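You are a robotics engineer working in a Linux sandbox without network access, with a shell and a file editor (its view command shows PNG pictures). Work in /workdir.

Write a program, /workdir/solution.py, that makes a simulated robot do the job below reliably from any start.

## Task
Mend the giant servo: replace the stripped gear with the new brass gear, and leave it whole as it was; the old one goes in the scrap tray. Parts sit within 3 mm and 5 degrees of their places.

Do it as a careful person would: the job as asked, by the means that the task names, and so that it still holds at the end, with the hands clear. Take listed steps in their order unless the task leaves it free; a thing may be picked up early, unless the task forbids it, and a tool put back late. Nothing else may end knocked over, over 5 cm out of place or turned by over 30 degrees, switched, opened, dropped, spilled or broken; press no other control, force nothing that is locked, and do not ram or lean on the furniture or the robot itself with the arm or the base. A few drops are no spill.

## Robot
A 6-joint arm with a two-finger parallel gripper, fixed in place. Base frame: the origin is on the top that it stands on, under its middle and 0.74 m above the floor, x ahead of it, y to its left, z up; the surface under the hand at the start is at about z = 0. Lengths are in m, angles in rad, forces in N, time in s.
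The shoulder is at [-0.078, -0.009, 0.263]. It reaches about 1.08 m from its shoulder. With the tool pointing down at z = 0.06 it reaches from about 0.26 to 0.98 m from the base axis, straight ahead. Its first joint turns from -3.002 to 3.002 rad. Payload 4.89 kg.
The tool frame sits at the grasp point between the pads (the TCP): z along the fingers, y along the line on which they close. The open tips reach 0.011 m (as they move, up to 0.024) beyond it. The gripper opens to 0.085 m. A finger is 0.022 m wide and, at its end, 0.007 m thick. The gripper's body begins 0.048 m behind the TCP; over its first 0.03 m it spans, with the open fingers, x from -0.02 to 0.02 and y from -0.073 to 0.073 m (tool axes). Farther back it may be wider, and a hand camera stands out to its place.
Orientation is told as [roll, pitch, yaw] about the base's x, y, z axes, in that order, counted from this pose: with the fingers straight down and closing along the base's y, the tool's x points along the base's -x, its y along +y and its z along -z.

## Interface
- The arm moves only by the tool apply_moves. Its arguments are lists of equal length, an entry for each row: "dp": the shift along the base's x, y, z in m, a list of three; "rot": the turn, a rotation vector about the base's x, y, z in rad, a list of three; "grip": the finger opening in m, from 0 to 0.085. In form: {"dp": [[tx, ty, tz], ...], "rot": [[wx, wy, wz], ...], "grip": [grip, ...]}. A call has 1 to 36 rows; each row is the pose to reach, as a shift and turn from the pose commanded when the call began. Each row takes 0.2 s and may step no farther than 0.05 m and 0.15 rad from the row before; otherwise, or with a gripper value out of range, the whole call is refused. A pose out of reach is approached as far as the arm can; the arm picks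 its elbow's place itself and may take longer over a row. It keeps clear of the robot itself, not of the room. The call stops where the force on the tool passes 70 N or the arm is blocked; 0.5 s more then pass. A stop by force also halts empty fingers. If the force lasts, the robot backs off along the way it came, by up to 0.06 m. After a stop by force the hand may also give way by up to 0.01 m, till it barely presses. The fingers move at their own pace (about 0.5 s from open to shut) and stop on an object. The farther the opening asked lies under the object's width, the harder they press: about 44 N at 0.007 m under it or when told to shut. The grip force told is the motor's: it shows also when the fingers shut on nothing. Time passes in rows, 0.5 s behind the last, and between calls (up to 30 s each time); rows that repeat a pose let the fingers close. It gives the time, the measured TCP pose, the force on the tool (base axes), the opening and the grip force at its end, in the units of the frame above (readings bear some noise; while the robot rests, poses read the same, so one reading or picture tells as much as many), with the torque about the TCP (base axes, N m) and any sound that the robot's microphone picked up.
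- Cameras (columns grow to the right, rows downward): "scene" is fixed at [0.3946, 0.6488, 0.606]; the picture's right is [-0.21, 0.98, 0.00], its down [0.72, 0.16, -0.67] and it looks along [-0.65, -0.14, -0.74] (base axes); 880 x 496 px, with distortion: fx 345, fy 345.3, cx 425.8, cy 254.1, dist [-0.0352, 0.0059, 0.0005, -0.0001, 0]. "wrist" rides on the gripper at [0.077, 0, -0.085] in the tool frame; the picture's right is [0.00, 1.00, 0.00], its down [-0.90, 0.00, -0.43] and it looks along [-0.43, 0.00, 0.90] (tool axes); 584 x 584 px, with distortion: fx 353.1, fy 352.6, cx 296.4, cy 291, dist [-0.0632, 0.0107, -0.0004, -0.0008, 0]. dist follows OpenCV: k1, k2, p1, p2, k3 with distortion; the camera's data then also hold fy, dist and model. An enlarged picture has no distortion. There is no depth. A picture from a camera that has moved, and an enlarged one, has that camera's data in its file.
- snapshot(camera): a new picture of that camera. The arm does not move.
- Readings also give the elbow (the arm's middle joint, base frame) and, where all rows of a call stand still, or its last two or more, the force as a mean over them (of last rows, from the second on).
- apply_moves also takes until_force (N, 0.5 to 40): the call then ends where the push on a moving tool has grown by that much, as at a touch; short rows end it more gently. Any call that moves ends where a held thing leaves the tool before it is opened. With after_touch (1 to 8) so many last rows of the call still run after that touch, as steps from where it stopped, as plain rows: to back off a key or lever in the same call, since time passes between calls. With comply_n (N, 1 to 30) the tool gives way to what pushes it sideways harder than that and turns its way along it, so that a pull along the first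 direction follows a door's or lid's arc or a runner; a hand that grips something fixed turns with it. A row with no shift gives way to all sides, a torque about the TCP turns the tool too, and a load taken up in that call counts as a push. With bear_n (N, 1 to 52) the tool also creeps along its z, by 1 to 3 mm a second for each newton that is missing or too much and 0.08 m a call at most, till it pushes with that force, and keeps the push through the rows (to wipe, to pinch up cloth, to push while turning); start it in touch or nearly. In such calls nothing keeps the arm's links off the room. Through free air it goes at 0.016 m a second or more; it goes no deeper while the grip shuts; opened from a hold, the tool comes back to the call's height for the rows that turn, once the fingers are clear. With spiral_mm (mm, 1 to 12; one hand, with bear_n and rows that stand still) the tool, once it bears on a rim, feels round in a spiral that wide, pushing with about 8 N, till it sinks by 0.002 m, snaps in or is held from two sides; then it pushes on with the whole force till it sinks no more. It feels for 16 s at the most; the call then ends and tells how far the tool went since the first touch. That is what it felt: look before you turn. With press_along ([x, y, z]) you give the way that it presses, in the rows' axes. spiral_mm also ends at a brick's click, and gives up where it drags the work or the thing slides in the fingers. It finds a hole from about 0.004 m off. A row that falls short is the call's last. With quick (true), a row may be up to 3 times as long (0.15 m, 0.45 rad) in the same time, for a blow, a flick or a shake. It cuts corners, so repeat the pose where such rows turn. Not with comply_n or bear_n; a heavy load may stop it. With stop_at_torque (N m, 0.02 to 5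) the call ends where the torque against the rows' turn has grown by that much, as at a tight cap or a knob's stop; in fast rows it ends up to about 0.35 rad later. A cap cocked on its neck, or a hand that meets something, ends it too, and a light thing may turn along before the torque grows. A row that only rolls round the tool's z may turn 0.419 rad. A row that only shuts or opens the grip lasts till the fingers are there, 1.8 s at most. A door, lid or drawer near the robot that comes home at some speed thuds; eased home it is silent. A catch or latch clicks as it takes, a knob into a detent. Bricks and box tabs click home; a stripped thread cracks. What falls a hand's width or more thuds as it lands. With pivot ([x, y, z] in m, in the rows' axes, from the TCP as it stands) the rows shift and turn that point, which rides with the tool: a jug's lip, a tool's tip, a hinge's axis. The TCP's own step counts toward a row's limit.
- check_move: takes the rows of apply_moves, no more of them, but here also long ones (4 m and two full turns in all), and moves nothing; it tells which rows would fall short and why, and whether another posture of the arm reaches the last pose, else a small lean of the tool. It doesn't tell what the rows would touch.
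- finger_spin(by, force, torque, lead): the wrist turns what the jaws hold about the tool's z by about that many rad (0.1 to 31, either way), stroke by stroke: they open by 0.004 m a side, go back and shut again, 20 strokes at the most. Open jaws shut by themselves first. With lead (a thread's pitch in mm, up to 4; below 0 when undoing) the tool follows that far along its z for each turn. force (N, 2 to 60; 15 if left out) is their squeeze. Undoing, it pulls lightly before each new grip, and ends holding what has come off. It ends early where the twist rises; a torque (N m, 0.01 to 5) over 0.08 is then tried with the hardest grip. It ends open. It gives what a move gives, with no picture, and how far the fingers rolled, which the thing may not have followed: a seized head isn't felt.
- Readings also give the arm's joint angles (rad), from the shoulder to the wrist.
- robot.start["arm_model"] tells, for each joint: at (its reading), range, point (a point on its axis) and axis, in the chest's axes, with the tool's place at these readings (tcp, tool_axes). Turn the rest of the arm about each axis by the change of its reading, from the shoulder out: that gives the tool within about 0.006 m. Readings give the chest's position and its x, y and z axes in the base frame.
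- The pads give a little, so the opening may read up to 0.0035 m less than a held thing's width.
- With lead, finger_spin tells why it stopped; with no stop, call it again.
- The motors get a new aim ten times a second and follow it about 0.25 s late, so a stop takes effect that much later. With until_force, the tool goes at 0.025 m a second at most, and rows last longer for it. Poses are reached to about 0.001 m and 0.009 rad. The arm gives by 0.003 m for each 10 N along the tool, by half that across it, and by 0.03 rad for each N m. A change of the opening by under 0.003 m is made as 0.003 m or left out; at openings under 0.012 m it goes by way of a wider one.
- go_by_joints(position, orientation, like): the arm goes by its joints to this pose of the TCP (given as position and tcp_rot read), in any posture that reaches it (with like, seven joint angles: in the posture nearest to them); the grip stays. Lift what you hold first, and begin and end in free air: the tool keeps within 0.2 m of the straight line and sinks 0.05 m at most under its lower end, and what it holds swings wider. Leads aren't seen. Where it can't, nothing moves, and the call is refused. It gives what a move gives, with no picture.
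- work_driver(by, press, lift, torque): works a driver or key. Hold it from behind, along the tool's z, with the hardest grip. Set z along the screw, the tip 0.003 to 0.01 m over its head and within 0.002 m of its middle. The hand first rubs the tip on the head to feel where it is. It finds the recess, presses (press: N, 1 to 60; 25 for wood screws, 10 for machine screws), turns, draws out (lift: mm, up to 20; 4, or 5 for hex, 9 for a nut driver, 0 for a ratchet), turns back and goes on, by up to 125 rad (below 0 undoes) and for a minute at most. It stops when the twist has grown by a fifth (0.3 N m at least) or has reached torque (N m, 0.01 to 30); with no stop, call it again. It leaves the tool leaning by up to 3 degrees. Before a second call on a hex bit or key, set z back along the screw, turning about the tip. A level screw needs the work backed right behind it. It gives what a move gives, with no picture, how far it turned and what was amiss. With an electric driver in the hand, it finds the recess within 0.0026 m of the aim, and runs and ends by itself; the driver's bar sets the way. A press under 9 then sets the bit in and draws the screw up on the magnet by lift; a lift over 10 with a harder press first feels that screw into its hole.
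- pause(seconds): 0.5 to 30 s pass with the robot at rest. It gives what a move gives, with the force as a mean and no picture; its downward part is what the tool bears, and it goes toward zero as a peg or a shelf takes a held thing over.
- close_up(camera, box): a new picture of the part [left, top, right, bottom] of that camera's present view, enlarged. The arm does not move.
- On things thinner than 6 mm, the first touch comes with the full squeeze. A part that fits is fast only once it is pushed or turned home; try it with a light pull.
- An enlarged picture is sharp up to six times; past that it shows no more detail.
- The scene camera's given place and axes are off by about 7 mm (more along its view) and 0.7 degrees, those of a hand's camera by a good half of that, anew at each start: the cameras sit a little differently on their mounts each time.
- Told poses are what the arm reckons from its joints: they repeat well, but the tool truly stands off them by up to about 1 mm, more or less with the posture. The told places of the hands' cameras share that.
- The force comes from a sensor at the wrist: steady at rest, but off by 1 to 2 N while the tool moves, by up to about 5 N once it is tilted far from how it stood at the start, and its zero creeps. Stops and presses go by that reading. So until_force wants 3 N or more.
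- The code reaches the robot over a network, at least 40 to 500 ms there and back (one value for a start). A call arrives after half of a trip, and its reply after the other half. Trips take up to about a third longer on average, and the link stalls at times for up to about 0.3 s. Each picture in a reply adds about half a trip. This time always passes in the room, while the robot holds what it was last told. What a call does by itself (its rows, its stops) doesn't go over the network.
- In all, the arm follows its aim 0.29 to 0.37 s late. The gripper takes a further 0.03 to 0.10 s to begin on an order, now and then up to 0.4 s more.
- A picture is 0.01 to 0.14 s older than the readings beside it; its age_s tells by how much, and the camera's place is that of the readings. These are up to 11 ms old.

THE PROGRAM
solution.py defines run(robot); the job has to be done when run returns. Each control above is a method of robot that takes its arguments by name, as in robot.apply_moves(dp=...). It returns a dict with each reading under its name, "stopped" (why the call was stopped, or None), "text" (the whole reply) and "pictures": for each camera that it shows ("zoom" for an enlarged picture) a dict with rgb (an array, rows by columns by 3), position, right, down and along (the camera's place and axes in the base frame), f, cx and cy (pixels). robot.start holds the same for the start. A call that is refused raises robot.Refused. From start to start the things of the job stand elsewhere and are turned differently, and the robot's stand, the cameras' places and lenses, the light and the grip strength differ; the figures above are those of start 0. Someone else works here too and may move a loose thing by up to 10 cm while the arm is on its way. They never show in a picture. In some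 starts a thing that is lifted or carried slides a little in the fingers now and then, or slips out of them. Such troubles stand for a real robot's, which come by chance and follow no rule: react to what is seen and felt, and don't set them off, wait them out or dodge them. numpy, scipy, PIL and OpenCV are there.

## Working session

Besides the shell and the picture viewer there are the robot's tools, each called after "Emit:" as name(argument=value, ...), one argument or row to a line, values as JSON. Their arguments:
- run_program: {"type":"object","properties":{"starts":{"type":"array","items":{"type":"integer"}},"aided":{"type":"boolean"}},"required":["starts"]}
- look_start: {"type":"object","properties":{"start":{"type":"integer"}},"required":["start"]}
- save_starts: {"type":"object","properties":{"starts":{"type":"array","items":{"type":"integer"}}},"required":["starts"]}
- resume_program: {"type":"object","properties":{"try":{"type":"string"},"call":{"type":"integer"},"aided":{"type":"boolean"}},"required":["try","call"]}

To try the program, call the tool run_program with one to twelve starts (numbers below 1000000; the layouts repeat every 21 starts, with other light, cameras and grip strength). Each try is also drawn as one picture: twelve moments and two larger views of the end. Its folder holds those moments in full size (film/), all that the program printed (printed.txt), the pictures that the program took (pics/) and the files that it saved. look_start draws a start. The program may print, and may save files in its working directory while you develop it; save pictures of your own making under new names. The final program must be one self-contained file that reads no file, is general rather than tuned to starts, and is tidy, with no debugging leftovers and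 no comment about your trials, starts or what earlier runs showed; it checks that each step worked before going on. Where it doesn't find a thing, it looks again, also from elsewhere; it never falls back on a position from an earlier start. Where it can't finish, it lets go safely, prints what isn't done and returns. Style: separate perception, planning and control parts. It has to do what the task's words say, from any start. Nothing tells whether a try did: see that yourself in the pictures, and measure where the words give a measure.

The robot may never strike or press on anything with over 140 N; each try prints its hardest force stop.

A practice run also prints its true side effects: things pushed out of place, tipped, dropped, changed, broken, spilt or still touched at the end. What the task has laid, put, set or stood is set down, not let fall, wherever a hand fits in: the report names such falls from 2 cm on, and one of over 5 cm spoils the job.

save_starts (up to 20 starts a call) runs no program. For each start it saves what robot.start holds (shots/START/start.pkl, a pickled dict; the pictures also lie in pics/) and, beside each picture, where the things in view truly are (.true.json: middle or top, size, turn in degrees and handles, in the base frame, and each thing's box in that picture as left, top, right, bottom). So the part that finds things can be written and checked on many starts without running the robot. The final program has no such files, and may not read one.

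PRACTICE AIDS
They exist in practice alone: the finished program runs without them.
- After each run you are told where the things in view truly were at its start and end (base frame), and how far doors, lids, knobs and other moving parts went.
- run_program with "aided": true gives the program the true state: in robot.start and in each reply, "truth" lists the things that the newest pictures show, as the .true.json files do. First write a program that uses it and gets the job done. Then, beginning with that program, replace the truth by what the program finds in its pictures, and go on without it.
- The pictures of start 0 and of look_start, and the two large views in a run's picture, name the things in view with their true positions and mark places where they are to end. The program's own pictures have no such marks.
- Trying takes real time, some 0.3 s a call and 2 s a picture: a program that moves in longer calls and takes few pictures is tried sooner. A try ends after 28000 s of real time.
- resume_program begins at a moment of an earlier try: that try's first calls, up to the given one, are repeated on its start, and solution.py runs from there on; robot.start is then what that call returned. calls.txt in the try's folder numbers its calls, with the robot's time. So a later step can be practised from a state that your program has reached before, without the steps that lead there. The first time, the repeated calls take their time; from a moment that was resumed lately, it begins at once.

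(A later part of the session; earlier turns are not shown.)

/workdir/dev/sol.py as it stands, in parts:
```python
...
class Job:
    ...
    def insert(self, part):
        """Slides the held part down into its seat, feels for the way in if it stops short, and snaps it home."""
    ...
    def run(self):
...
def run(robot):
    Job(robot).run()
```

Emit:
run_program(
  starts=[20,120,121,122,123,124,126,127,128,129,130,131],
)

```text
start 20: the program ran to its end; ended at 292 s after 216 calls; force stops 0; side effects: none; picture: runs/030_start20/film.png
truly, at the start (base frame, m): new brass gear middle [0.593, -0.706, -0.054], turned -82.0 degrees; gear cover middle [0.693, -0.57, 0.003], turned -90.0 degrees; horn disc middle [0.693, -0.593, 0.021], turned -90.0 degrees; scrap tray top [0.756, -0.709, -0.056], turned -74.0 degrees
truly, at the end (base frame, m): gear cover middle [0.693, -0.57, 0.003], turned -90.0 degrees; horn disc middle [0.693, -0.593, 0.021], turned -90.0 degrees; stripped gear middle [0.746, -0.677, -0.05], turned -89.0 degrees; scrap tray top [0.756, -0.709, -0.056], turned -74.0 degrees; scrap tray middle [0.756, -0.709, -0.049], turned -74.0 degrees; servo leaflet middle [0.965, -0.553, 0.073], turned -92.0 degrees; rover aerial middle [0.745, -0.877, -0.016], turned -90.0 degrees; aerial block middle [0.745, -0.877, -0.053], turned -90.0 degrees; rover receiver middle [0.673, -0.883, -0.052], turned -100.0 degrees; rover wheel middle [0.69, -0.955, -0.028], turned 113.0 degrees
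The servo is mended and the stripped gear is in the scrap tray.

start 120: the program ran to its end; ended at 298 s after 214 calls; force stops 0; side effects: none; picture: runs/030_start120/film.png
truly, at the start (base frame, m): new brass gear middle [0.189, 0.637, 0.006], turned -139.0 degrees; gear cover middle [0.257, 0.52, 0.063], turned 90.0 degrees; horn disc middle [0.257, 0.543, 0.081], turned 90.0 degrees; servo leaflet middle [-0.051, 0.608, 0.133], turned 84.0 degrees
truly, at the end (base frame, m): gear cover middle [0.257, 0.52, 0.063], turned 90.0 degrees; horn disc middle [0.257, 0.543, 0.081], turned 90.0 degrees; stripped gear middle [0.307, 0.709, 0.01], turned 90.0 degrees; scrap tray top [0.306, 0.71, 0.004], turned -39.0 degrees; scrap tray middle [0.306, 0.71, 0.011], turned -39.0 degrees; servo leaflet middle [-0.051, 0.608, 0.133], turned 84.0 degrees; rover aerial middle [0.205, 0.827, 0.044], turned 90.0 degrees; aerial block middle [0.205, 0.827, 0.007], turned 90.0 degrees; rover receiver middle [0.277, 0.833, 0.008], turned 80.0 degrees; rover wheel middle [0.26, 0.905, 0.032], turned -67.0 degrees
The servo is mended and the stripped gear is in the scrap tray.

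start 121: the program ran to its end; ended at 328 s after 218 calls; force stops 0; side effects: none; picture: runs/030_start121/film.png
truly, at the start (base frame, m): new brass gear middle [0.251, -0.659, 0.006], turned 88.0 degrees; gear cover middle [0.257, -0.479, 0.063], turned -45.0 degrees; horn disc middle [0.273, -0.495, 0.081], turned -45.0 degrees; scrap tray top [0.391, -0.573, 0.004], turned -142.0 degrees
truly, at the end (base frame, m): gear cover middle [0.257, -0.479, 0.063], turned -45.0 degrees; horn disc middle [0.273, -0.495, 0.081], turned -45.0 degrees; stripped gear middle [0.391, -0.572, 0.01], turned -45.0 degrees; scrap tray top [0.391, -0.573, 0.004], turned -142.0 degrees; scrap tray middle [0.391, -0.573, 0.011], turned -142.0 degrees; servo leaflet middle [0.423, -0.225, 0.133], turned -35.0 degrees; rover aerial middle [0.51, -0.659, 0.044], turned -45.0 degrees; aerial block middle [0.51, -0.659, 0.007], turned -45.0 degrees; rover receiver middle [0.464, -0.714, 0.008], turned -55.0 degrees; rover wheel middle [0.527, -0.753, 0.032], turned 158.0 degrees
The servo is mended and the stripped gear is in the scrap tray.

start 122: the program ran to its end; ended at 915 s after 524 calls; force stops 0; side effects: none; picture: runs/030_start122/film.png
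truly, at the start (base frame, m): new brass gear middle [0.094, 0.634, -0.054], turned 162.0 degrees; gear cover middle [0.054, 0.752, 0.003], turned 45.0 degrees; horn disc middle [0.071, 0.768, 0.021], turned 45.0 degrees; scrap tray top [0.137, 0.916, -0.056], turned -10.0 degrees
truly, at the end (base frame, m): gear cover middle [0.054, 0.752, 0.003], turned 45.0 degrees; horn disc middle [0.07, 0.768, 0.021], turned 45.0 degrees; stripped gear middle [0.137, 0.916, -0.05], turned 45.0 degrees; scrap tray top [0.137, 0.916, -0.056], turned -10.0 degrees; scrap tray middle [0.137, 0.916, -0.049], turned -10.0 degrees; servo leaflet middle [-0.16, 0.911, 0.073], turned 47.0 degrees; rover aerial middle [0.235, 1.006, -0.016], turned 45.0 degrees; aerial block middle [0.235, 1.006, -0.053], turned 45.0 degrees; rover receiver middle [0.29, 0.959, -0.052], turned 35.0 degrees; rover wheel middle [0.329, 1.022, -0.028], turned -112.0 degrees
Trying again, since the gear cover slipped out of the fingers.
Trying again, since the output gear slipped out of the fingers.
The servo is mended and the stripped gear is in the scrap tray.

start 123: the program ran to its end; ended at 311 s after 214 calls; force stops 0; side effects: none; picture: runs/030_start123/film.png
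truly, at the start (base frame, m): new brass gear middle [0.579, -0.357, 0.006], turned -127.0 degrees; gear cover middle [0.398, -0.337, 0.063], turned -45.0 degrees; horn disc middle [0.414, -0.354, 0.081], turned -45.0 degrees; scrap tray top [0.49, -0.465, 0.004], turned 36.0 degrees; scrap tray middle [0.49, -0.465, 0.011], turned 36.0 degrees; rover aerial middle [0.652, -0.518, 0.044], turned -45.0 degrees; rover receiver middle [0.605, -0.573, 0.008], turned -55.0 degrees; aerial block middle [0.652, -0.518, 0.007], turned -45.0 degrees; servo leaflet middle [0.674, -0.16, 0.133], turned -59.0 degrees; rover wheel middle [0.668, -0.612, 0.032], turned 158.0 degrees
truly, at the end (base frame, m): gear cover middle [0.398, -0.337, 0.063], turned -45.0 degrees; horn disc middle [0.415, -0.353, 0.081], turned -46.0 degrees; stripped gear middle [0.489, -0.465, 0.01], turned -45.0 degrees; scrap tray top [0.49, -0.465, 0.004], turned 36.0 degrees; scrap tray middle [0.49, -0.465, 0.011], turned 36.0 degrees; servo leaflet middle [0.674, -0.16, 0.133], turned -59.0 degrees; rover aerial middle [0.652, -0.518, 0.044], turned -45.0 degrees; aerial block middle [0.652, -0.518, 0.007], turned -45.0 degrees; rover receiver middle [0.605, -0.573, 0.008], turned -55.0 degrees; rover wheel middle [0.668, -0.612, 0.032], turned 158.0 degrees
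The servo is mended and the stripped gear is in the scrap tray.

start 124: the program ran to its end; ended at 321 s after 218 calls; force stops 0; side effects: none; picture: runs/030_start124/film.png
truly, at the start (base frame, m): new brass gear middle [0.33, -0.488, 0.006], turned 11.0 degrees; gear cover middle [0.327, -0.408, 0.063], turned -45.0 degrees; horn disc middle [0.344, -0.424, 0.081], turned -45.0 degrees; scrap tray top [0.476, -0.482, 0.004], turned 42.0 degrees
truly, at the end (base frame, m): gear cover middle [0.327, -0.408, 0.063], turned -45.0 degrees; horn disc middle [0.344, -0.424, 0.081], turned -46.0 degrees; stripped gear middle [0.476, -0.482, 0.01], turned -45.0 degrees; scrap tray top [0.476, -0.482, 0.004], turned 42.0 degrees; scrap tray middle [0.476, -0.482, 0.011], turned 42.0 degrees; servo leaflet middle [0.557, -0.257, 0.133], turned -52.0 degrees; rover aerial middle [0.581, -0.588, 0.044], turned -45.0 degrees; aerial block middle [0.581, -0.588, 0.007], turned -45.0 degrees; rover receiver middle [0.535, -0.643, 0.008], turned -55.0 degrees; rover wheel middle [0.597, -0.682, 0.032], turned 158.0 degrees
The servo is mended and the stripped gear is in the scrap tray.

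start 126: the program ran to its end; ended at 333 s after 218 calls; force stops 0; side effects: none; picture: runs/030_start126/film.png
truly, at the start (base frame, m): new brass gear middle [0.31, 0.573, 0.006], turned -136.0 degrees; gear cover middle [0.256, 0.52, 0.063], turned 90.0 degrees; horn disc middle [0.256, 0.543, 0.081], turned 90.0 degrees; scrap tray top [0.268, 0.705, 0.004], turned 106.0 degrees; scrap tray middle [0.268, 0.705, 0.011], turned 106.0 degrees; servo leaflet middle [-0.063, 0.534, 0.133], turned 102.0 degrees; rover aerial middle [0.205, 0.827, 0.044], turned 90.0 degrees; rover receiver middle [0.277, 0.833, 0.008], turned 80.0 degrees; aerial block middle [0.205, 0.827, 0.007], turned 90.0 degrees; rover wheel middle [0.26, 0.905, 0.032], turned -67.0 degrees
truly, at the end (base frame, m): gear cover middle [0.256, 0.52, 0.063], turned 90.0 degrees; horn disc middle [0.257, 0.543, 0.081], turned 90.0 degrees; stripped gear middle [0.267, 0.706, 0.01], turned 90.0 degrees; scrap tray top [0.268, 0.705, 0.004], turned 106.0 degrees; scrap tray middle [0.268, 0.705, 0.011], turned 106.0 degrees; servo leaflet middle [-0.063, 0.534, 0.133], turned 102.0 degrees; rover aerial middle [0.205, 0.827, 0.044], turned 90.0 degrees; aerial block middle [0.205, 0.827, 0.007], turned 90.0 degrees; rover receiver middle [0.277, 0.833, 0.008], turned 80.0 degrees; rover wheel middle [0.26, 0.905, 0.032], turned -67.0 degrees
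The servo is mended and the stripped gear is in the scrap tray.

start 127: the program ran to its end; ended at 300 s after 218 calls; force stops 0; side effects: none; picture: runs/030_start127/film.png
truly, at the start (base frame, m): new brass gear middle [0.505, -0.003, 0.006], turned 10.0 degrees; gear cover middle [0.52, -0.057, 0.063], turned 0.0 degrees; horn disc middle [0.543, -0.057, 0.081], turned 0.0 degrees; scrap tray top [0.651, 0.003, 0.004], turned -83.0 degrees; scrap tray middle [0.651, 0.003, 0.011], turned -83.0 degrees; rover receiver middle [0.833, -0.077, 0.008], turned -10.0 degrees; rover aerial middle [0.827, -0.005, 0.044], turned 0.0 degrees
truly, at the end (base frame, m): gear cover middle [0.52, -0.057, 0.063], turned 0.0 degrees; horn disc middle [0.543, -0.057, 0.081], turned -1.0 degrees; stripped gear middle [0.651, 0.003, 0.01], turned 0.0 degrees; scrap tray top [0.651, 0.003, 0.004], turned -83.0 degrees; scrap tray middle [0.651, 0.003, 0.011], turned -83.0 degrees; servo leaflet middle [0.51, 0.215, 0.133], turned -3.0 degrees; rover aerial middle [0.827, -0.005, 0.044], turned 0.0 degrees; aerial block middle [0.827, -0.005, 0.007], turned 0.0 degrees; rover receiver middle [0.833, -0.077, 0.008], turned -10.0 degrees; rover wheel middle [0.905, -0.06, 0.032], turned -157.0 degrees
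The servo is mended and the stripped gear is in the scrap tray.

start 128: the program ran to its end; ended at 347 s after 244 calls; force stops 0; side effects: none; picture: runs/030_start128/film.png
truly, at the start (base frame, m): new brass gear middle [0.777, -0.653, -0.054], turned 177.0 degrees; gear cover middle [0.693, -0.57, 0.003], turned -90.0 degrees; horn disc middle [0.693, -0.593, 0.021], turned -90.0 degrees; scrap tray top [0.595, -0.714, -0.056], turned -127.0 degrees
truly, at the end (base frame, m): gear cover middle [0.693, -0.57, 0.003], turned -90.0 degrees; horn disc middle [0.693, -0.593, 0.021], turned -90.0 degrees; stripped gear middle [0.596, -0.712, -0.05], turned -90.0 degrees; scrap tray top [0.595, -0.714, -0.056], turned -127.0 degrees; scrap tray middle [0.595, -0.714, -0.049], turned -127.0 degrees; servo leaflet middle [0.969, -0.61, 0.073], turned -103.0 degrees; rover aerial middle [0.745, -0.877, -0.016], turned -90.0 degrees; aerial block middle [0.745, -0.877, -0.053], turned -90.0 degrees; rover receiver middle [0.673, -0.883, -0.052], turned -100.0 degrees; rover wheel middle [0.69, -0.955, -0.028], turned 113.0 degrees
The servo is mended and the stripped gear is in the scrap tray.

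start 129: the program ran to its end; ended at 304 s after 214 calls; force stops 0; side effects: none; picture: runs/030_start129/film.png
truly, at the start (base frame, m): new brass gear middle [0.702, -0.487, -0.054], turned 63.0 degrees; gear cover middle [0.693, -0.57, 0.003], turned -90.0 degrees; horn disc middle [0.693, -0.593, 0.021], turned -90.0 degrees; scrap tray top [0.654, -0.735, -0.056], turned -122.0 degrees
truly, at the end (base frame, m): gear cover middle [0.693, -0.57, 0.003], turned -90.0 degrees; horn disc middle [0.693, -0.593, 0.021], turned -90.0 degrees; stripped gear middle [0.645, -0.728, -0.05], turned -90.0 degrees; scrap tray top [0.654, -0.735, -0.056], turned -122.0 degrees; scrap tray middle [0.654, -0.735, -0.049], turned -122.0 degrees; servo leaflet middle [1.001, -0.541, 0.073], turned -85.0 degrees; rover aerial middle [0.745, -0.877, -0.016], turned -90.0 degrees; aerial block middle [0.745, -0.877, -0.053], turned -90.0 degrees; rover receiver middle [0.673, -0.883, -0.052], turned -100.0 degrees; rover wheel middle [0.69, -0.955, -0.028], turned 113.0 degrees
The servo is mended and the stripped gear is in the scrap tray.

start 130: the program ran to its end; ended at 279 s after 214 calls; force stops 0; side effects: none; picture: runs/030_start130/film.png
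truly, at the start (base frame, m): new brass gear middle [0.593, -0.641, -0.054], turned -7.0 degrees; gear cover middle [0.693, -0.57, 0.003], turned -90.0 degrees; horn disc middle [0.693, -0.593, 0.021], turned -90.0 degrees; scrap tray top [0.704, -0.753, -0.056], turned -71.0 degrees; cross screwdriver middle [0.295, 0.29, 0.015], turned 92.0 degrees
truly, at the end (base frame, m): gear cover middle [0.693, -0.57, 0.003], turned -90.0 degrees; horn disc middle [0.693, -0.593, 0.021], turned -90.0 degrees; stripped gear middle [0.682, -0.731, -0.05], turned -61.0 degrees; scrap tray top [0.703, -0.753, -0.056], turned -71.0 degrees; scrap tray middle [0.703, -0.753, -0.049], turned -71.0 degrees; servo leaflet middle [0.998, -0.671, 0.073], turned -86.0 degrees; rover aerial middle [0.745, -0.877, -0.016], turned -90.0 degrees; aerial block middle [0.745, -0.877, -0.053], turned -90.0 degrees; rover receiver middle [0.673, -0.883, -0.052], turned -100.0 degrees; rover wheel middle [0.69, -0.955, -0.028], turned 113.0 degrees
The servo is mended and the stripped gear is in the scrap tray.

start 131: the program ran to its end; ended at 315 s after 214 calls; force stops 0; side effects: none; picture: runs/030_start131/film.png
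truly, at the start (base frame, m): new brass gear middle [0.593, -0.29, 0.006], turned -19.0 degrees; gear cover middle [0.52, -0.157, 0.063], turned 0.0 degrees; horn disc middle [0.543, -0.157, 0.081], turned 0.0 degrees; scrap tray top [0.634, -0.17, 0.004], turned -98.0 degrees
truly, at the end (base frame, m): gear cover middle [0.52, -0.157, 0.063], turned 0.0 degrees; horn disc middle [0.543, -0.157, 0.081], turned 0.0 degrees; stripped gear middle [0.633, -0.169, 0.01], turned 0.0 degrees; scrap tray top [0.634, -0.17, 0.004], turned -98.0 degrees; scrap tray middle [0.634, -0.17, 0.011], turned -98.0 degrees; servo leaflet middle [0.587, 0.074, 0.133], turned 0.0 degrees; rover aerial middle [0.827, -0.105, 0.044], turned 0.0 degrees; aerial block middle [0.827, -0.105, 0.007], turned 0.0 degrees; rover receiver middle [0.833, -0.177, 0.008], turned -10.0 degrees; rover wheel middle [0.905, -0.16, 0.032], turned -157.0 degrees
The servo is mended and the stripped gear is in the scrap tray.
```

View /workdir/runs/030_start122/film.png

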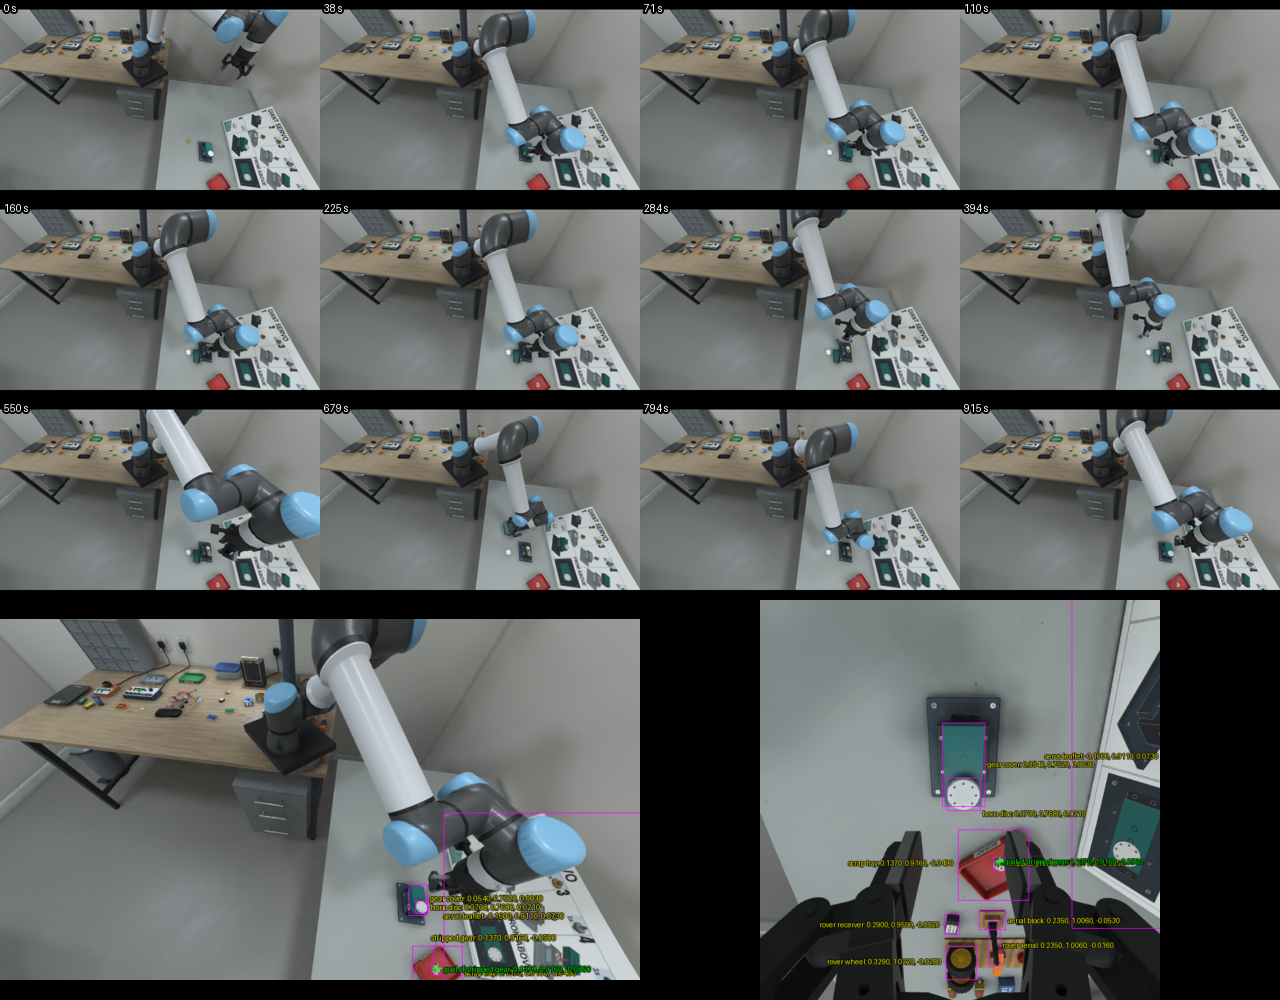

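```bash
cd /workdir/runs; ls 030_start20 030_start20/pics | head -130 | tr '\n' ' '; echo; head -30 030_start20/calls.txt | cut -c1-200; cat ../dev/mont.py
```

```text
030_start20: calls.txt film film.png pics printed.txt solution.py  030_start20/pics: 000_scene.json 000_scene.png 000_wrist.json 000_wrist.png 005_wrist.json 005_wrist.png 006_zoom.json 006_zoom.png 010_zoom.json 010_zoom.png 014_zoom.json 014_zoom.png 017_zoom.json 017_zoom.png 021_zoom.json 021_zoom.png 024_zoom.json 024_zoom.png 028_zoom.json 028_zoom.png 040_wrist.json 040_wrist.png 045_zoom.json 045_zoom.png 052_zoom.json 052_zoom.png 056_zoom.json 056_zoom.png 068_wrist.json 068_wrist.png 073_zoom.json 073_zoom.png 080_zoom.json 080_zoom.png 084_zoom.json 084_zoom.png 096_wrist.json 096_wrist.png 101_zoom.json 101_zoom.png 108_zoom.json 108_zoom.png 112_zoom.json 112_zoom.png 122_wrist.json 122_wrist.png 123_zoom.json 123_zoom.png 135_wrist.json 135_wrist.png 136_zoom.json 136_zoom.png 139_wrist.json 139_wrist.png 140_zoom.json 140_zoom.png 141_zoom.json 141_zoom.png 144_wrist.json 144_wrist.png 145_zoom.json 145_zoom.png 150_zoom.json 150_zoom.png 160_zoom.json 160_zoom.png 166_zoom.json 166_zoom.png 170_wrist.json 170_wrist.png 171_zoom.json 171_zoom.png 175_zoom.json 175_zoom.png 184_zoom.json 184_zoom.png 192_zoom.json 192_zoom.png 195_wrist.json 195_wrist.png 196_zoom.json 196_zoom.png 201_zoom.json 201_zoom.png 210_zoom.json 210_zoom.png 219_zoom.json 219_zoom.png 222_wrist.json 222_wrist.png 223_zoom.json 223_zoom.png 228_zoom.json 228_zoom.png 236_zoom.json 236_zoom.png 243_zoom.json 243_zoom.png 246_wrist.json 246_wrist.png 247_zoom.json 247_zoom.png 
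1 0.9 s apply_moves
2 4.8 s check_move
3 9.0 s apply_moves
4 9.2 s snapshot
5 9.4 s close_up
6 10.9 s check_move
7 14.1 s apply_moves
8 14.2 s close_up
9 14.5 s check_move
10 19.4 s apply_moves
11 19.6 s close_up
12 19.8 s check_move
13 23.4 s apply_moves
14 23.6 s close_up
15 23.8 s check_move
16 26.2 s apply_moves
17 26.3 s close_up
18 26.6 s check_move
19 28.3 s apply_moves
20 28.5 s close_up
21 31.1 s apply_moves
22 32.5 s apply_moves
23 32.6 s close_up
24 34.0 s apply_moves
25 35.6 s apply_moves
26 37.0 s apply_moves
27 38.1 s apply_moves
28 39.9 s apply_moves
29 40.9 s apply_moves
30 41.0 s check_move
import sys,cv2,numpy as np
out=sys.argv[1]; cols=int(sys.argv[2]); sz=int(sys.argv[3]); fs=sys.argv[4:]
ims=[]
for f in fs:
    im=cv2.imread(f); k=sz/max(im.shape[:2]); im=cv2.resize(im,None,fx=k,fy=k,interpolation=cv2.INTER_AREA if k<1 else cv2.INTER_CUBIC)
    cv2.putText(im,'/'.join(f.split('/')[-3:])[-34:],(4,14),0,0.45,(0,255,255),1)
    ims.append(im)
H=max(i.shape[0] for i in ims); W=max(i.shape[1] for i in ims)
ims=[cv2.copyMakeBorder(i,0,H-i.shape[0],0,W-i.shape[1],0) for i in ims]
while len(ims)%cols: ims.append(np.zeros_like(ims[0]))
cv2.imwrite(out,np.vstack([np.hstack(ims[i:i+cols]) for i in range(0,len(ims),cols)]))
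```

```bash
cd /workdir; cat > dev/inside.py <<'EOF'
# the last close-up that shows the open case, from each try of a run
import sys,glob,json,os,cv2,numpy as np,subprocess
sys.path.insert(0,'/workdir/dev')
fs=[]
for d in sorted(glob.glob('/workdir/runs/%s_start*'%sys.argv[1])):
    z=sorted(glob.glob(d+'/pics/*_zoom.png'),key=lambda f:int(os.path.basename(f).split('_')[0]))
    best=None
    for f in z[::-1]:
        im=cv2.imread(f).astype(float)+8; h,w=im.shape[:2]; b,g,r=im[...,0],im[...,1],im[...,2]
        brass=((g>1.35*b)&(r>1.35*b)&(r>0.95*g)&(r<1.6*g)&(g>40))
        teal=((g>1.35*r)&(b>1.15*r)&(g>0.9*b)&(b>0.7*g)&(g>35))
        if brass.mean()>0.012 and teal.mean()<0.02: best=f; break
    fs.append(best or z[-1])
subprocess.run(['python3','/workdir/dev/mont.py','/tmp/in.png','4','340']+fs)
EOF
python3 dev/inside.py 030
```

```text
(no output)
```

View /tmp/in.png

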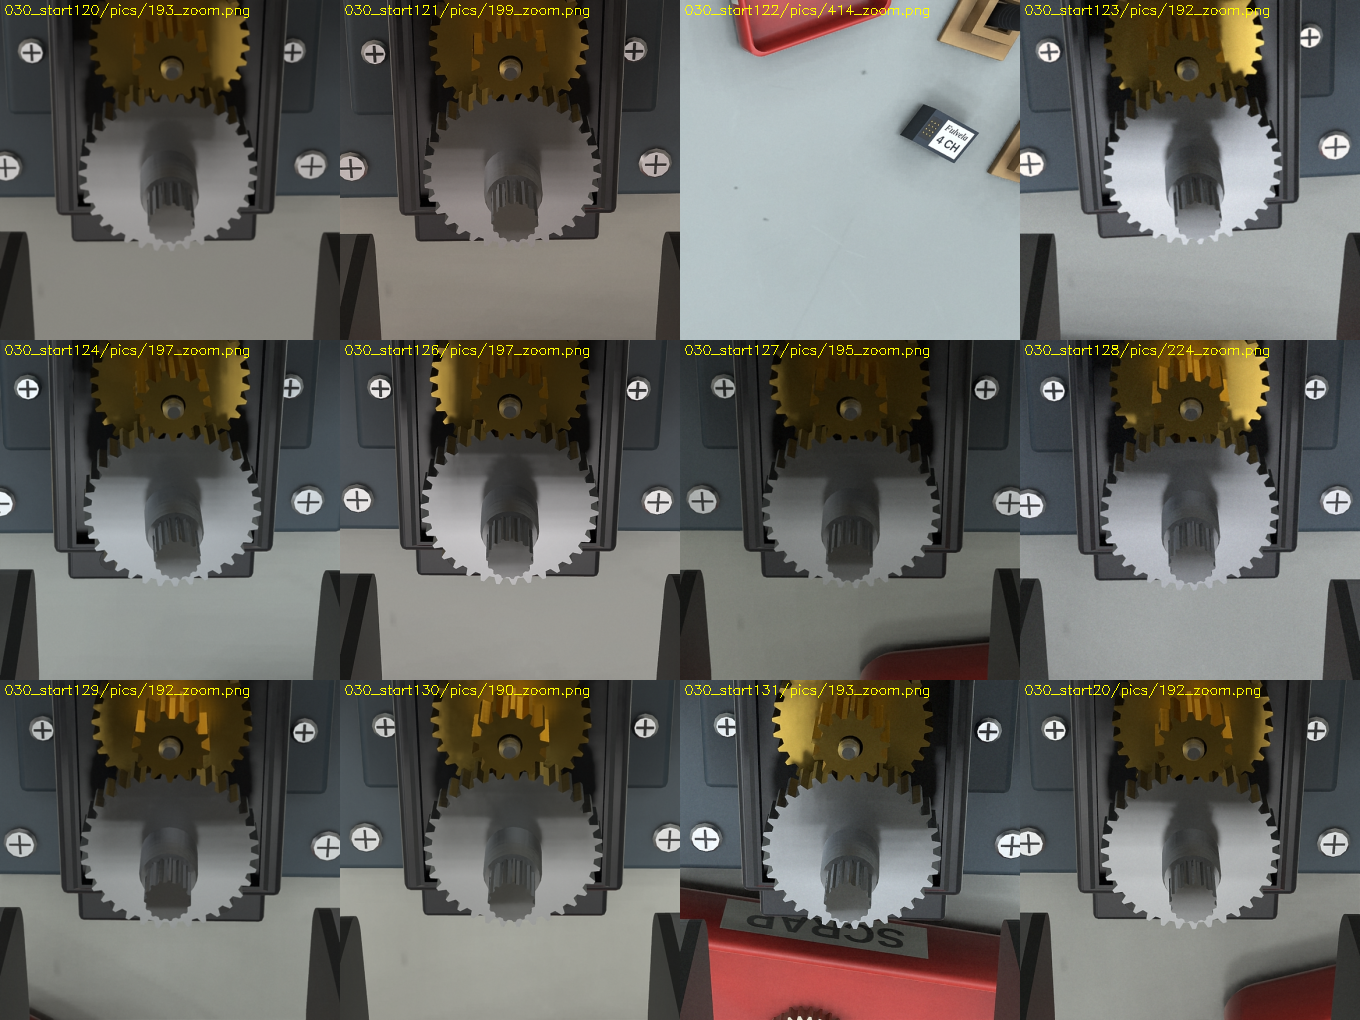

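```bash
cd /workdir/runs/030_start122; ls pics/*.png | sed 's/pics.//; s/.png//' | tr '\n' ' '; python3 ../../dev/mont.py /tmp/a.png 7 190 $(ls pics/*.png | awk -F'[/_]' '$2>=440'); python3 ../../dev/mont.py /tmp/b.png 4 340 $(ls pics/*wrist.png | awk -F'[/_]' '$2>=170 && $2<500')
```

```text
000_scene 000_wrist 005_wrist 006_zoom 010_zoom 014_zoom 017_zoom 021_zoom 025_zoom 028_zoom 041_wrist 046_zoom 054_zoom 058_zoom 077_wrist 080_zoom 084_zoom 088_zoom 092_zoom 104_wrist 109_zoom 116_zoom 120_zoom 130_wrist 131_zoom 142_wrist 143_zoom 147_wrist 148_zoom 149_zoom 152_wrist 153_zoom 158_zoom 167_zoom 174_zoom 177_wrist 178_zoom 183_zoom 196_wrist 200_zoom 203_zoom 206_zoom 210_wrist 211_zoom 223_zoom 226_wrist 229_zoom 232_zoom 236_zoom 239_wrist 240_zoom 245_zoom 256_wrist 268_wrist 271_zoom 274_zoom 278_zoom 281_wrist 282_zoom 287_zoom 296_wrist 308_wrist 311_zoom 314_zoom 318_zoom 321_wrist 322_zoom 326_zoom 335_zoom 341_zoom 345_wrist 346_zoom 349_wrist 350_zoom 351_zoom 352_zoom 353_zoom 354_zoom 355_zoom 356_zoom 357_zoom 358_zoom 359_zoom 360_zoom 361_zoom 362_zoom 363_zoom 364_zoom 365_zoom 366_zoom 367_zoom 368_zoom 372_wrist 373_zoom 374_zoom 375_zoom 376_zoom 377_zoom 378_zoom 379_zoom 380_zoom 381_zoom 382_zoom 383_zoom 384_zoom 385_zoom 386_zoom 387_zoom 388_zoom 389_zoom 390_zoom 391_zoom 395_wrist 397_zoom 398_zoom 399_zoom 400_zoom 401_zoom 402_zoom 403_zoom 404_zoom 405_zoom 406_zoom 407_zoom 408_zoom 409_zoom 410_zoom 411_zoom 412_zoom 413_zoom 414_zoom 417_wrist 420_zoom 424_zoom 427_zoom 430_wrist 431_zoom 435_zoom 446_wrist 460_wrist 463_zoom 466_zoom 469_zoom 473_wrist 474_zoom 478_zoom 481_wrist 482_zoom 486_zoom 489_wrist 490_zoom 495_zoom 504_wrist 516_wrist 519_zoom 522_zoom 525_zoom 528_wrist 529_zoom 534_zoom 542_zoom 549_zoom 552_wrist 553_zoom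 557_zoom 566_zoom 572_zoom 575_wrist 576_zoom 
```

View /tmp/a.png

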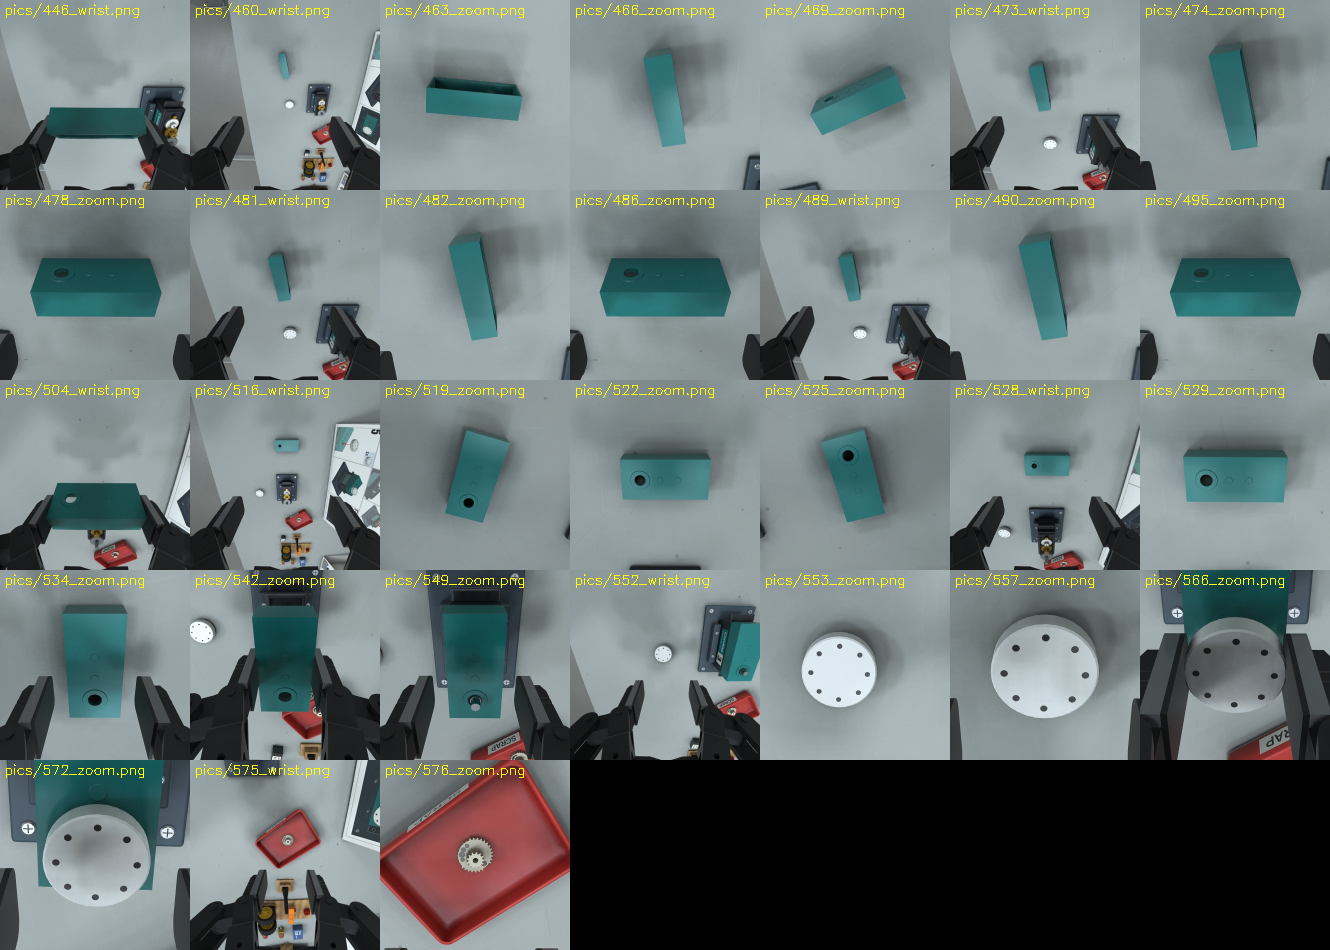

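View /tmp/b.png

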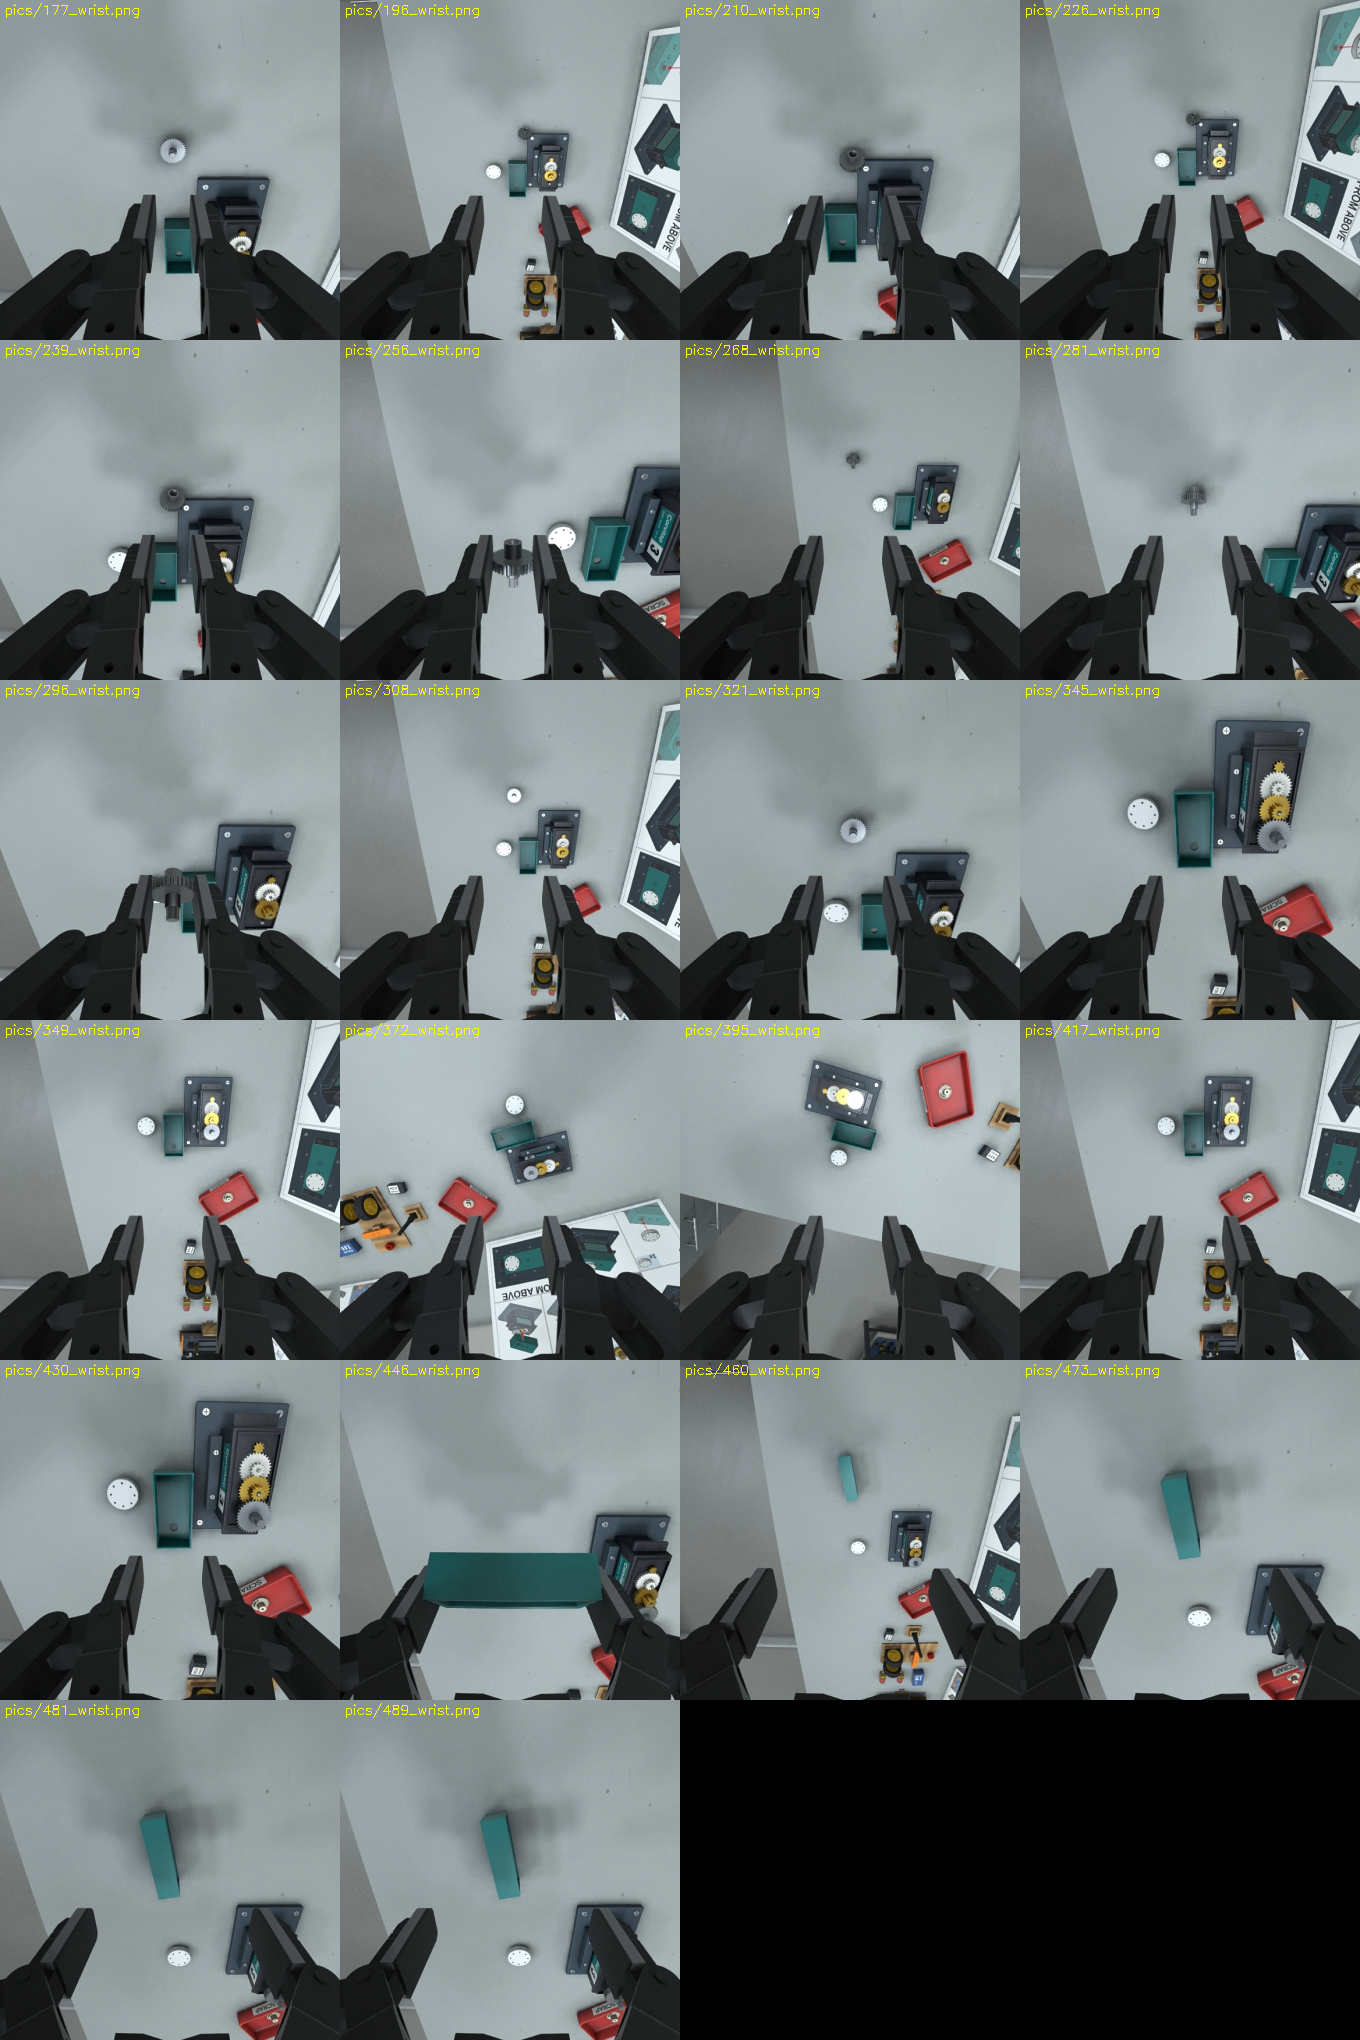

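```bash
cd /workdir/dev; ls -t g*.py f*.py t*.py | head -8; cat g7.py | head -70; echo ----; cat util.py | head -50; grep -c 'fallen.*gear cover' ../runs/*/log.txt | grep -v ':0'; nproc
```

```text
fnudge.py
faults.py
f2.py
f4.py
f3.py
toss.py
f1.py
t12.py
exec(open('g6.py').read().split("ims=[]")[0])
def fing(gap):
    def b(g):
        s=Shape(1.03)
        for k in(-1,1):
            yi,yo=k*(gap/2+g['i']),k*(gap/2+g['o'])
            s.line((11,yi,g['z']),(11,yo,g['z'])); s.line((11,yo,g['z']-1),(11,yo,g['z']-30)); s.line((11,yi,g['z']-1),(11,yi,g['z']-30)); s.line((11,yi,g['e']),(11,yo,g['e']))
        return s
    return b
ims=[]
for name,gap,z in [('held_horn_disc',32,23.5),('held_stripped_gear',9.7,24),('pre_gear_cover',54,21)]:
    it=[]
    for run in runs:
        v,P=cview(V,run,name); it.append((v,v.pose,v.tool,()))
    sc=fit(fing(gap),dict(i=0,o=7.3,z=z,e=z-37.5),it,free=(1e-3,1e-3,1e-3,1e-5,1e-5,1e-5),reaches=(14,10,8,6,5,4,3,3,2,2))
    print(np.array([(i[2].inverse()@s[3]).p*1e3 for i,s in zip(it,sc)]).T)
    ims.append(draw(V,sc[0][0],[sc[0][2:]]))
for n in ['ins_new_brass_gear','ins_output_gear','ins_gear_cover','ins_horn_disc','held_gear_cover']: ims.append(load('008_start5',n)['pic']['rgb'][:,:,::-1])
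grid(ims,4,sz=400)
----
import pickle,glob,sys,os
sys.path.insert(0,'/workdir/dev')
import numpy as np, cv2
np.set_printoptions(precision=3,suppress=True,linewidth=170)
def load(run,name,k=0):
    f=sorted(glob.glob(f'/workdir/runs/{run}/*{name}.pkl'))[k]; r=pickle.load(open(f,'rb'))
    r['pic']=list(r['pictures'].values())[0]; r['T']={t['name']:t for t in r.get('truth',[])}
    return r
def draw(V,view,items,k=1):
    im=np.ascontiguousarray(view.rgb[:,:,::-1].astype(np.uint8))
    if k!=1: im=cv2.resize(im,None,fx=k,fy=k,interpolation=cv2.INTER_CUBIC)
    for it in items:
        _,px,n=V.outline(view,*it)
        for p in px: cv2.circle(im,tuple(np.rint(((p+0.5)*k-0.5)*16).astype(int)),12,(0,0,255),-1,cv2.LINE_AA,4)
    return im
def grid(ims,cols,name='/workdir/pics/a.png',sz=None):
    if sz: ims=[cv2.resize(i,None,fx=sz/max(i.shape[:2]),fy=sz/max(i.shape[:2]),interpolation=cv2.INTER_AREA) for i in ims]
    H=max(i.shape[0] for i in ims); W=max(i.shape[1] for i in ims)
    ims=[cv2.copyMakeBorder(i,0,H-i.shape[0],0,W-i.shape[1],0) for i in ims]
    while len(ims)%cols: ims.append(np.zeros_like(ims[0]))
    cv2.imwrite(name,np.vstack([np.hstack(ims[i:i+cols]) for i in range(0,len(ims),cols)]))
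def gadjust(V,scene,spread,reaches,blur=1.2):
    from scipy.spatial import cKDTree
    spread=np.asarray(spread,float); x=np.zeros(len(spread))
    for reach in reaches:
        found=[]
        for view,cam,shape,pose,covers in scene(x*spread):
            view.pose=cam
            pts,px,n=V.outline(view,shape,pose,covers)
            d,i=cKDTree(shape.points).query(pts); k=d<1e-9; px,n,i=px[k],n[k],i[k]
            off,cl=V.find_edges(view,px,n,reach,blur)
            found.append((i,px+off[:,None]*n,n,cl,len(shape.points)))
        def misses(x):
            out=[]
            for (view,cam,shape,pose,_),(i,g,n,_,N) in zip(scene(x*spread),found):
                assert N==len(shape.points)
                out.append(((view.project(pose(shape.points[i]),cam)-g)*n).sum(1))
            return out
        cl=np.concatenate([f[3] for f in found]); r0=np.concatenate(misses(x))
        J=np.array([np.concatenate(misses(x+1e-6*e))-r0 for e in np.eye(len(x))]).T*1e6
        st=np.zeros(len(x))
        for _ in range(8):
            w=0.25*cl/(1+((r0+J@st)/max(0.4*reach,1.0))**2)**2
            H=J.T*w@J+np.eye(len(x)); st=-np.linalg.solve(H,J.T@(w*r0)+x)
        x=x+st
    r=r0+J@st
    return x*spread,np.sqrt(np.diag(np.linalg.inv(H)))*spread,float(np.mean(cl*np.exp(-(r/1.6)**4))),float(np.sqrt(np.sum(w*r*r)/np.sum(w)))
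def cview(V,run,name,k=0):
    C,d,P=pickle.load(open('/workdir/dev/cal.pkl','rb'))[run]
    r=load(run,name,k); v=V.View(r['pic']); tcp=np.array(r['arm']['position']); D=V.turn([d[0],d[1],0]); t=v.told@C
../runs/021_start116/log.txt:1
../runs/022_start0/log.txt:4
../runs/022_start3/log.txt:1
../runs/022_start5/log.txt:1
../runs/022_start8/log.txt:1
../runs/022_start9/log.txt:1
../runs/023_start11/log.txt:1
../runs/023_start2/log.txt:1
../runs/023_start6/log.txt:1
../runs/023_start7/log.txt:1
../runs/024_start12/log.txt:5
../runs/024_start13/log.txt:1
../runs/024_start14/log.txt:1
../runs/026_start7/log.txt:1
../runs/028_start11/log.txt:1
../runs/028_start13/log.txt:1
../runs/028_start17/log.txt:1
../runs/028_start19/log.txt:1
../runs/029_start1/log.txt:1
../runs/029_start12/log.txt:1
../runs/029_start3/log.txt:1
../runs/029_start7/log.txt:1
2
```

```bash
cd /workdir/runs/030_start122; python3 ../../dev/mont.py /tmp/a.png 5 270 pics/080_zoom.png pics/084_zoom.png pics/088_zoom.png pics/346_zoom.png pics/350_zoom.png pics/420_zoom.png pics/424_zoom.png pics/427_zoom.png pics/431_zoom.png pics/435_zoom.png; cat pics/080_zoom.json; grep -h 'fallen.*gear cover' ../*/log.txt | sed 's/  */ /g' | grep -v 'met 0\.[0-3]' | sed 's/at \[[^]]*\]//' | cut -c1-130
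```

```text
{"position": [0.0627, 0.7741, 0.1842], "right": [0.4903, 0.8715, -0.0048], "down": [0.7879, -0.4408, 0.4299], "along": [0.3726, -0.2146, -0.9028], "f": 768.6, "cx": 290.1, "cy": 393.5, "age_s": 0.032} 105.0 fallen 16 gear cover met 0.89  r 0.03 err [ 0.67 -0.13 0.5 ] yaw -0.1 tilt 0.2/0 11.5s
 114.2 fallen 17 gear cover met 0.62  r 0.03 err [-0.12 0.69 -0.45] yaw 17.7 tilt 179.8/180 12.9s
 361.3 fallen 49 gear cover met 0.70  r 0.03 err [ 0.64 1.01 -0.42] yaw 179.6 tilt 90.0/90 11.1s
 726.3 fallen 156 gear cover met 0.64  r 0.03 err [ 0.78 -0.12 -0.38] yaw 169.5 tilt 179.6/180 11.1s
 792.1 fallen 164 gear cover met 0.82  r 0.03 err [-0.01 -0.66 -0.24] yaw 0.1 tilt 89.8/90 12.1s
 130.7 fallen 17 gear cover met 0.90  r 0.03 err [ 0.08 -0.18 0.94] yaw 0.8 tilt 0.1/0 12.8s
 113.1 fallen 17 gear cover met 0.88  r 0.03 err [ 0.1 0.23 -0.04] yaw -0.1 tilt 0.2/0 12.4s
 180.9 fallen 27 gear cover met 0.88  r 0.03 err [-0.1 -0.66 0.87] yaw -0.5 tilt 0.3/0 12.4s
 105.9 fallen 19 gear cover met 0.89  r 0.03 err [ 0.44 -0.46 0.54] yaw -0.1 tilt 0.2/0 11.5s
 91.2 fallen 16 gear cover met 0.90  r 0.03 err [0.29 0.14 0.07] yaw -0.2 tilt 0.2/0 12.5s
 110.6 fallen 17 gear cover met 0.89  r 0.03 err [-0.05 -0.05 0.86] yaw 0.1 tilt 0.2/0 12.9s
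 121.8 fallen 19 gear cover met 0.89  r 0.03 err [ 0.27 -0.11 0.07] yaw 0.3 tilt 0.2/0 15.4s
 414.9 fallen 65 gear cover met 0.86  r 0.03 err [-0.01 0.34 0.82] yaw 0.3 tilt 0.1/0 13.6s
 335.4 fallen 53 gear cover met 0.89  r 0.03 err [-0.02 -0.02 0.67] yaw 0.4 tilt 0.1/0 15.3s
 389.3 fallen 60 gear cover met 0.88  r 0.03 err [-0.1 -0.14 0.05] yaw 0.4 tilt 0.1/0 15.6s
 444.3 fallen 67 gear cover met 0.89  r 0.03 err [0.15 0.17 0.06] yaw 0.5 tilt 0.1/0 14.3s
 531.8 fallen 78 gear cover met 0.91  r 0.008 err [ 0.65 0.14 -0.01] yaw 0.4 tilt 0.3/0 15.1s
 131.7 fallen 18 gear cover met 0.89  r 0.03 err [ 1.01 0.26 -0.18] yaw 0.5 tilt 0.4/0 13.5s
 118.4 fallen 20 gear cover met 0.88  r 0.03 err [ 0.13 -0.08 0.4 ] yaw 0.3 tilt 0.2/0 13.4s
 101.2 fallen 18 gear cover met 0.91  r 0.03 err [0.53 0.63 0.65] yaw 0.2 tilt 0.1/0 13.2s
 93.4 fallen 17 gear cover met 0.89  r 0.03 err [ 0.7 -0.03 0.03] yaw 0.1 tilt 0.1/0 13.0s
 109.3 fallen 16 gear cover met 0.88  r 0.03 err [0.84 0.32 0.26] yaw -0.1 tilt 0.1/0 12.7s
 116.8 fallen 16 gear cover met 0.89  r 0.03 err [ 0.53 0.74 -0.63] yaw -0.1 tilt 0.4/0 13.1s
 158.8 fallen 21 gear cover met 0.88  r 0.03 err [-0.08 -0.31 0.06] yaw 0.1 tilt 0.2/0 12.8s
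 426.5 fallen 55 gear cover met 0.88  r 0.03 err [ 0.77 -0.19 -0.51] yaw -0.4 tilt 0.3/0 9.9s
 373.0 fallen 55 gear cover met 0.89  r 0.03 err [-0.14 0.03 0.25] yaw -0.4 tilt 0.1/0 10.0s
 450.1 fallen 55 gear cover met 0.91  r 0.03 err [ 0.21 -0.04 0.45] yaw 0.2 tilt 0.3/0 9.9s
 356.2 fallen 55 gear cover met 0.89  r 0.03 err [0.1 0.24 0.46] yaw 0.1 tilt 0.1/0 9.8s
```

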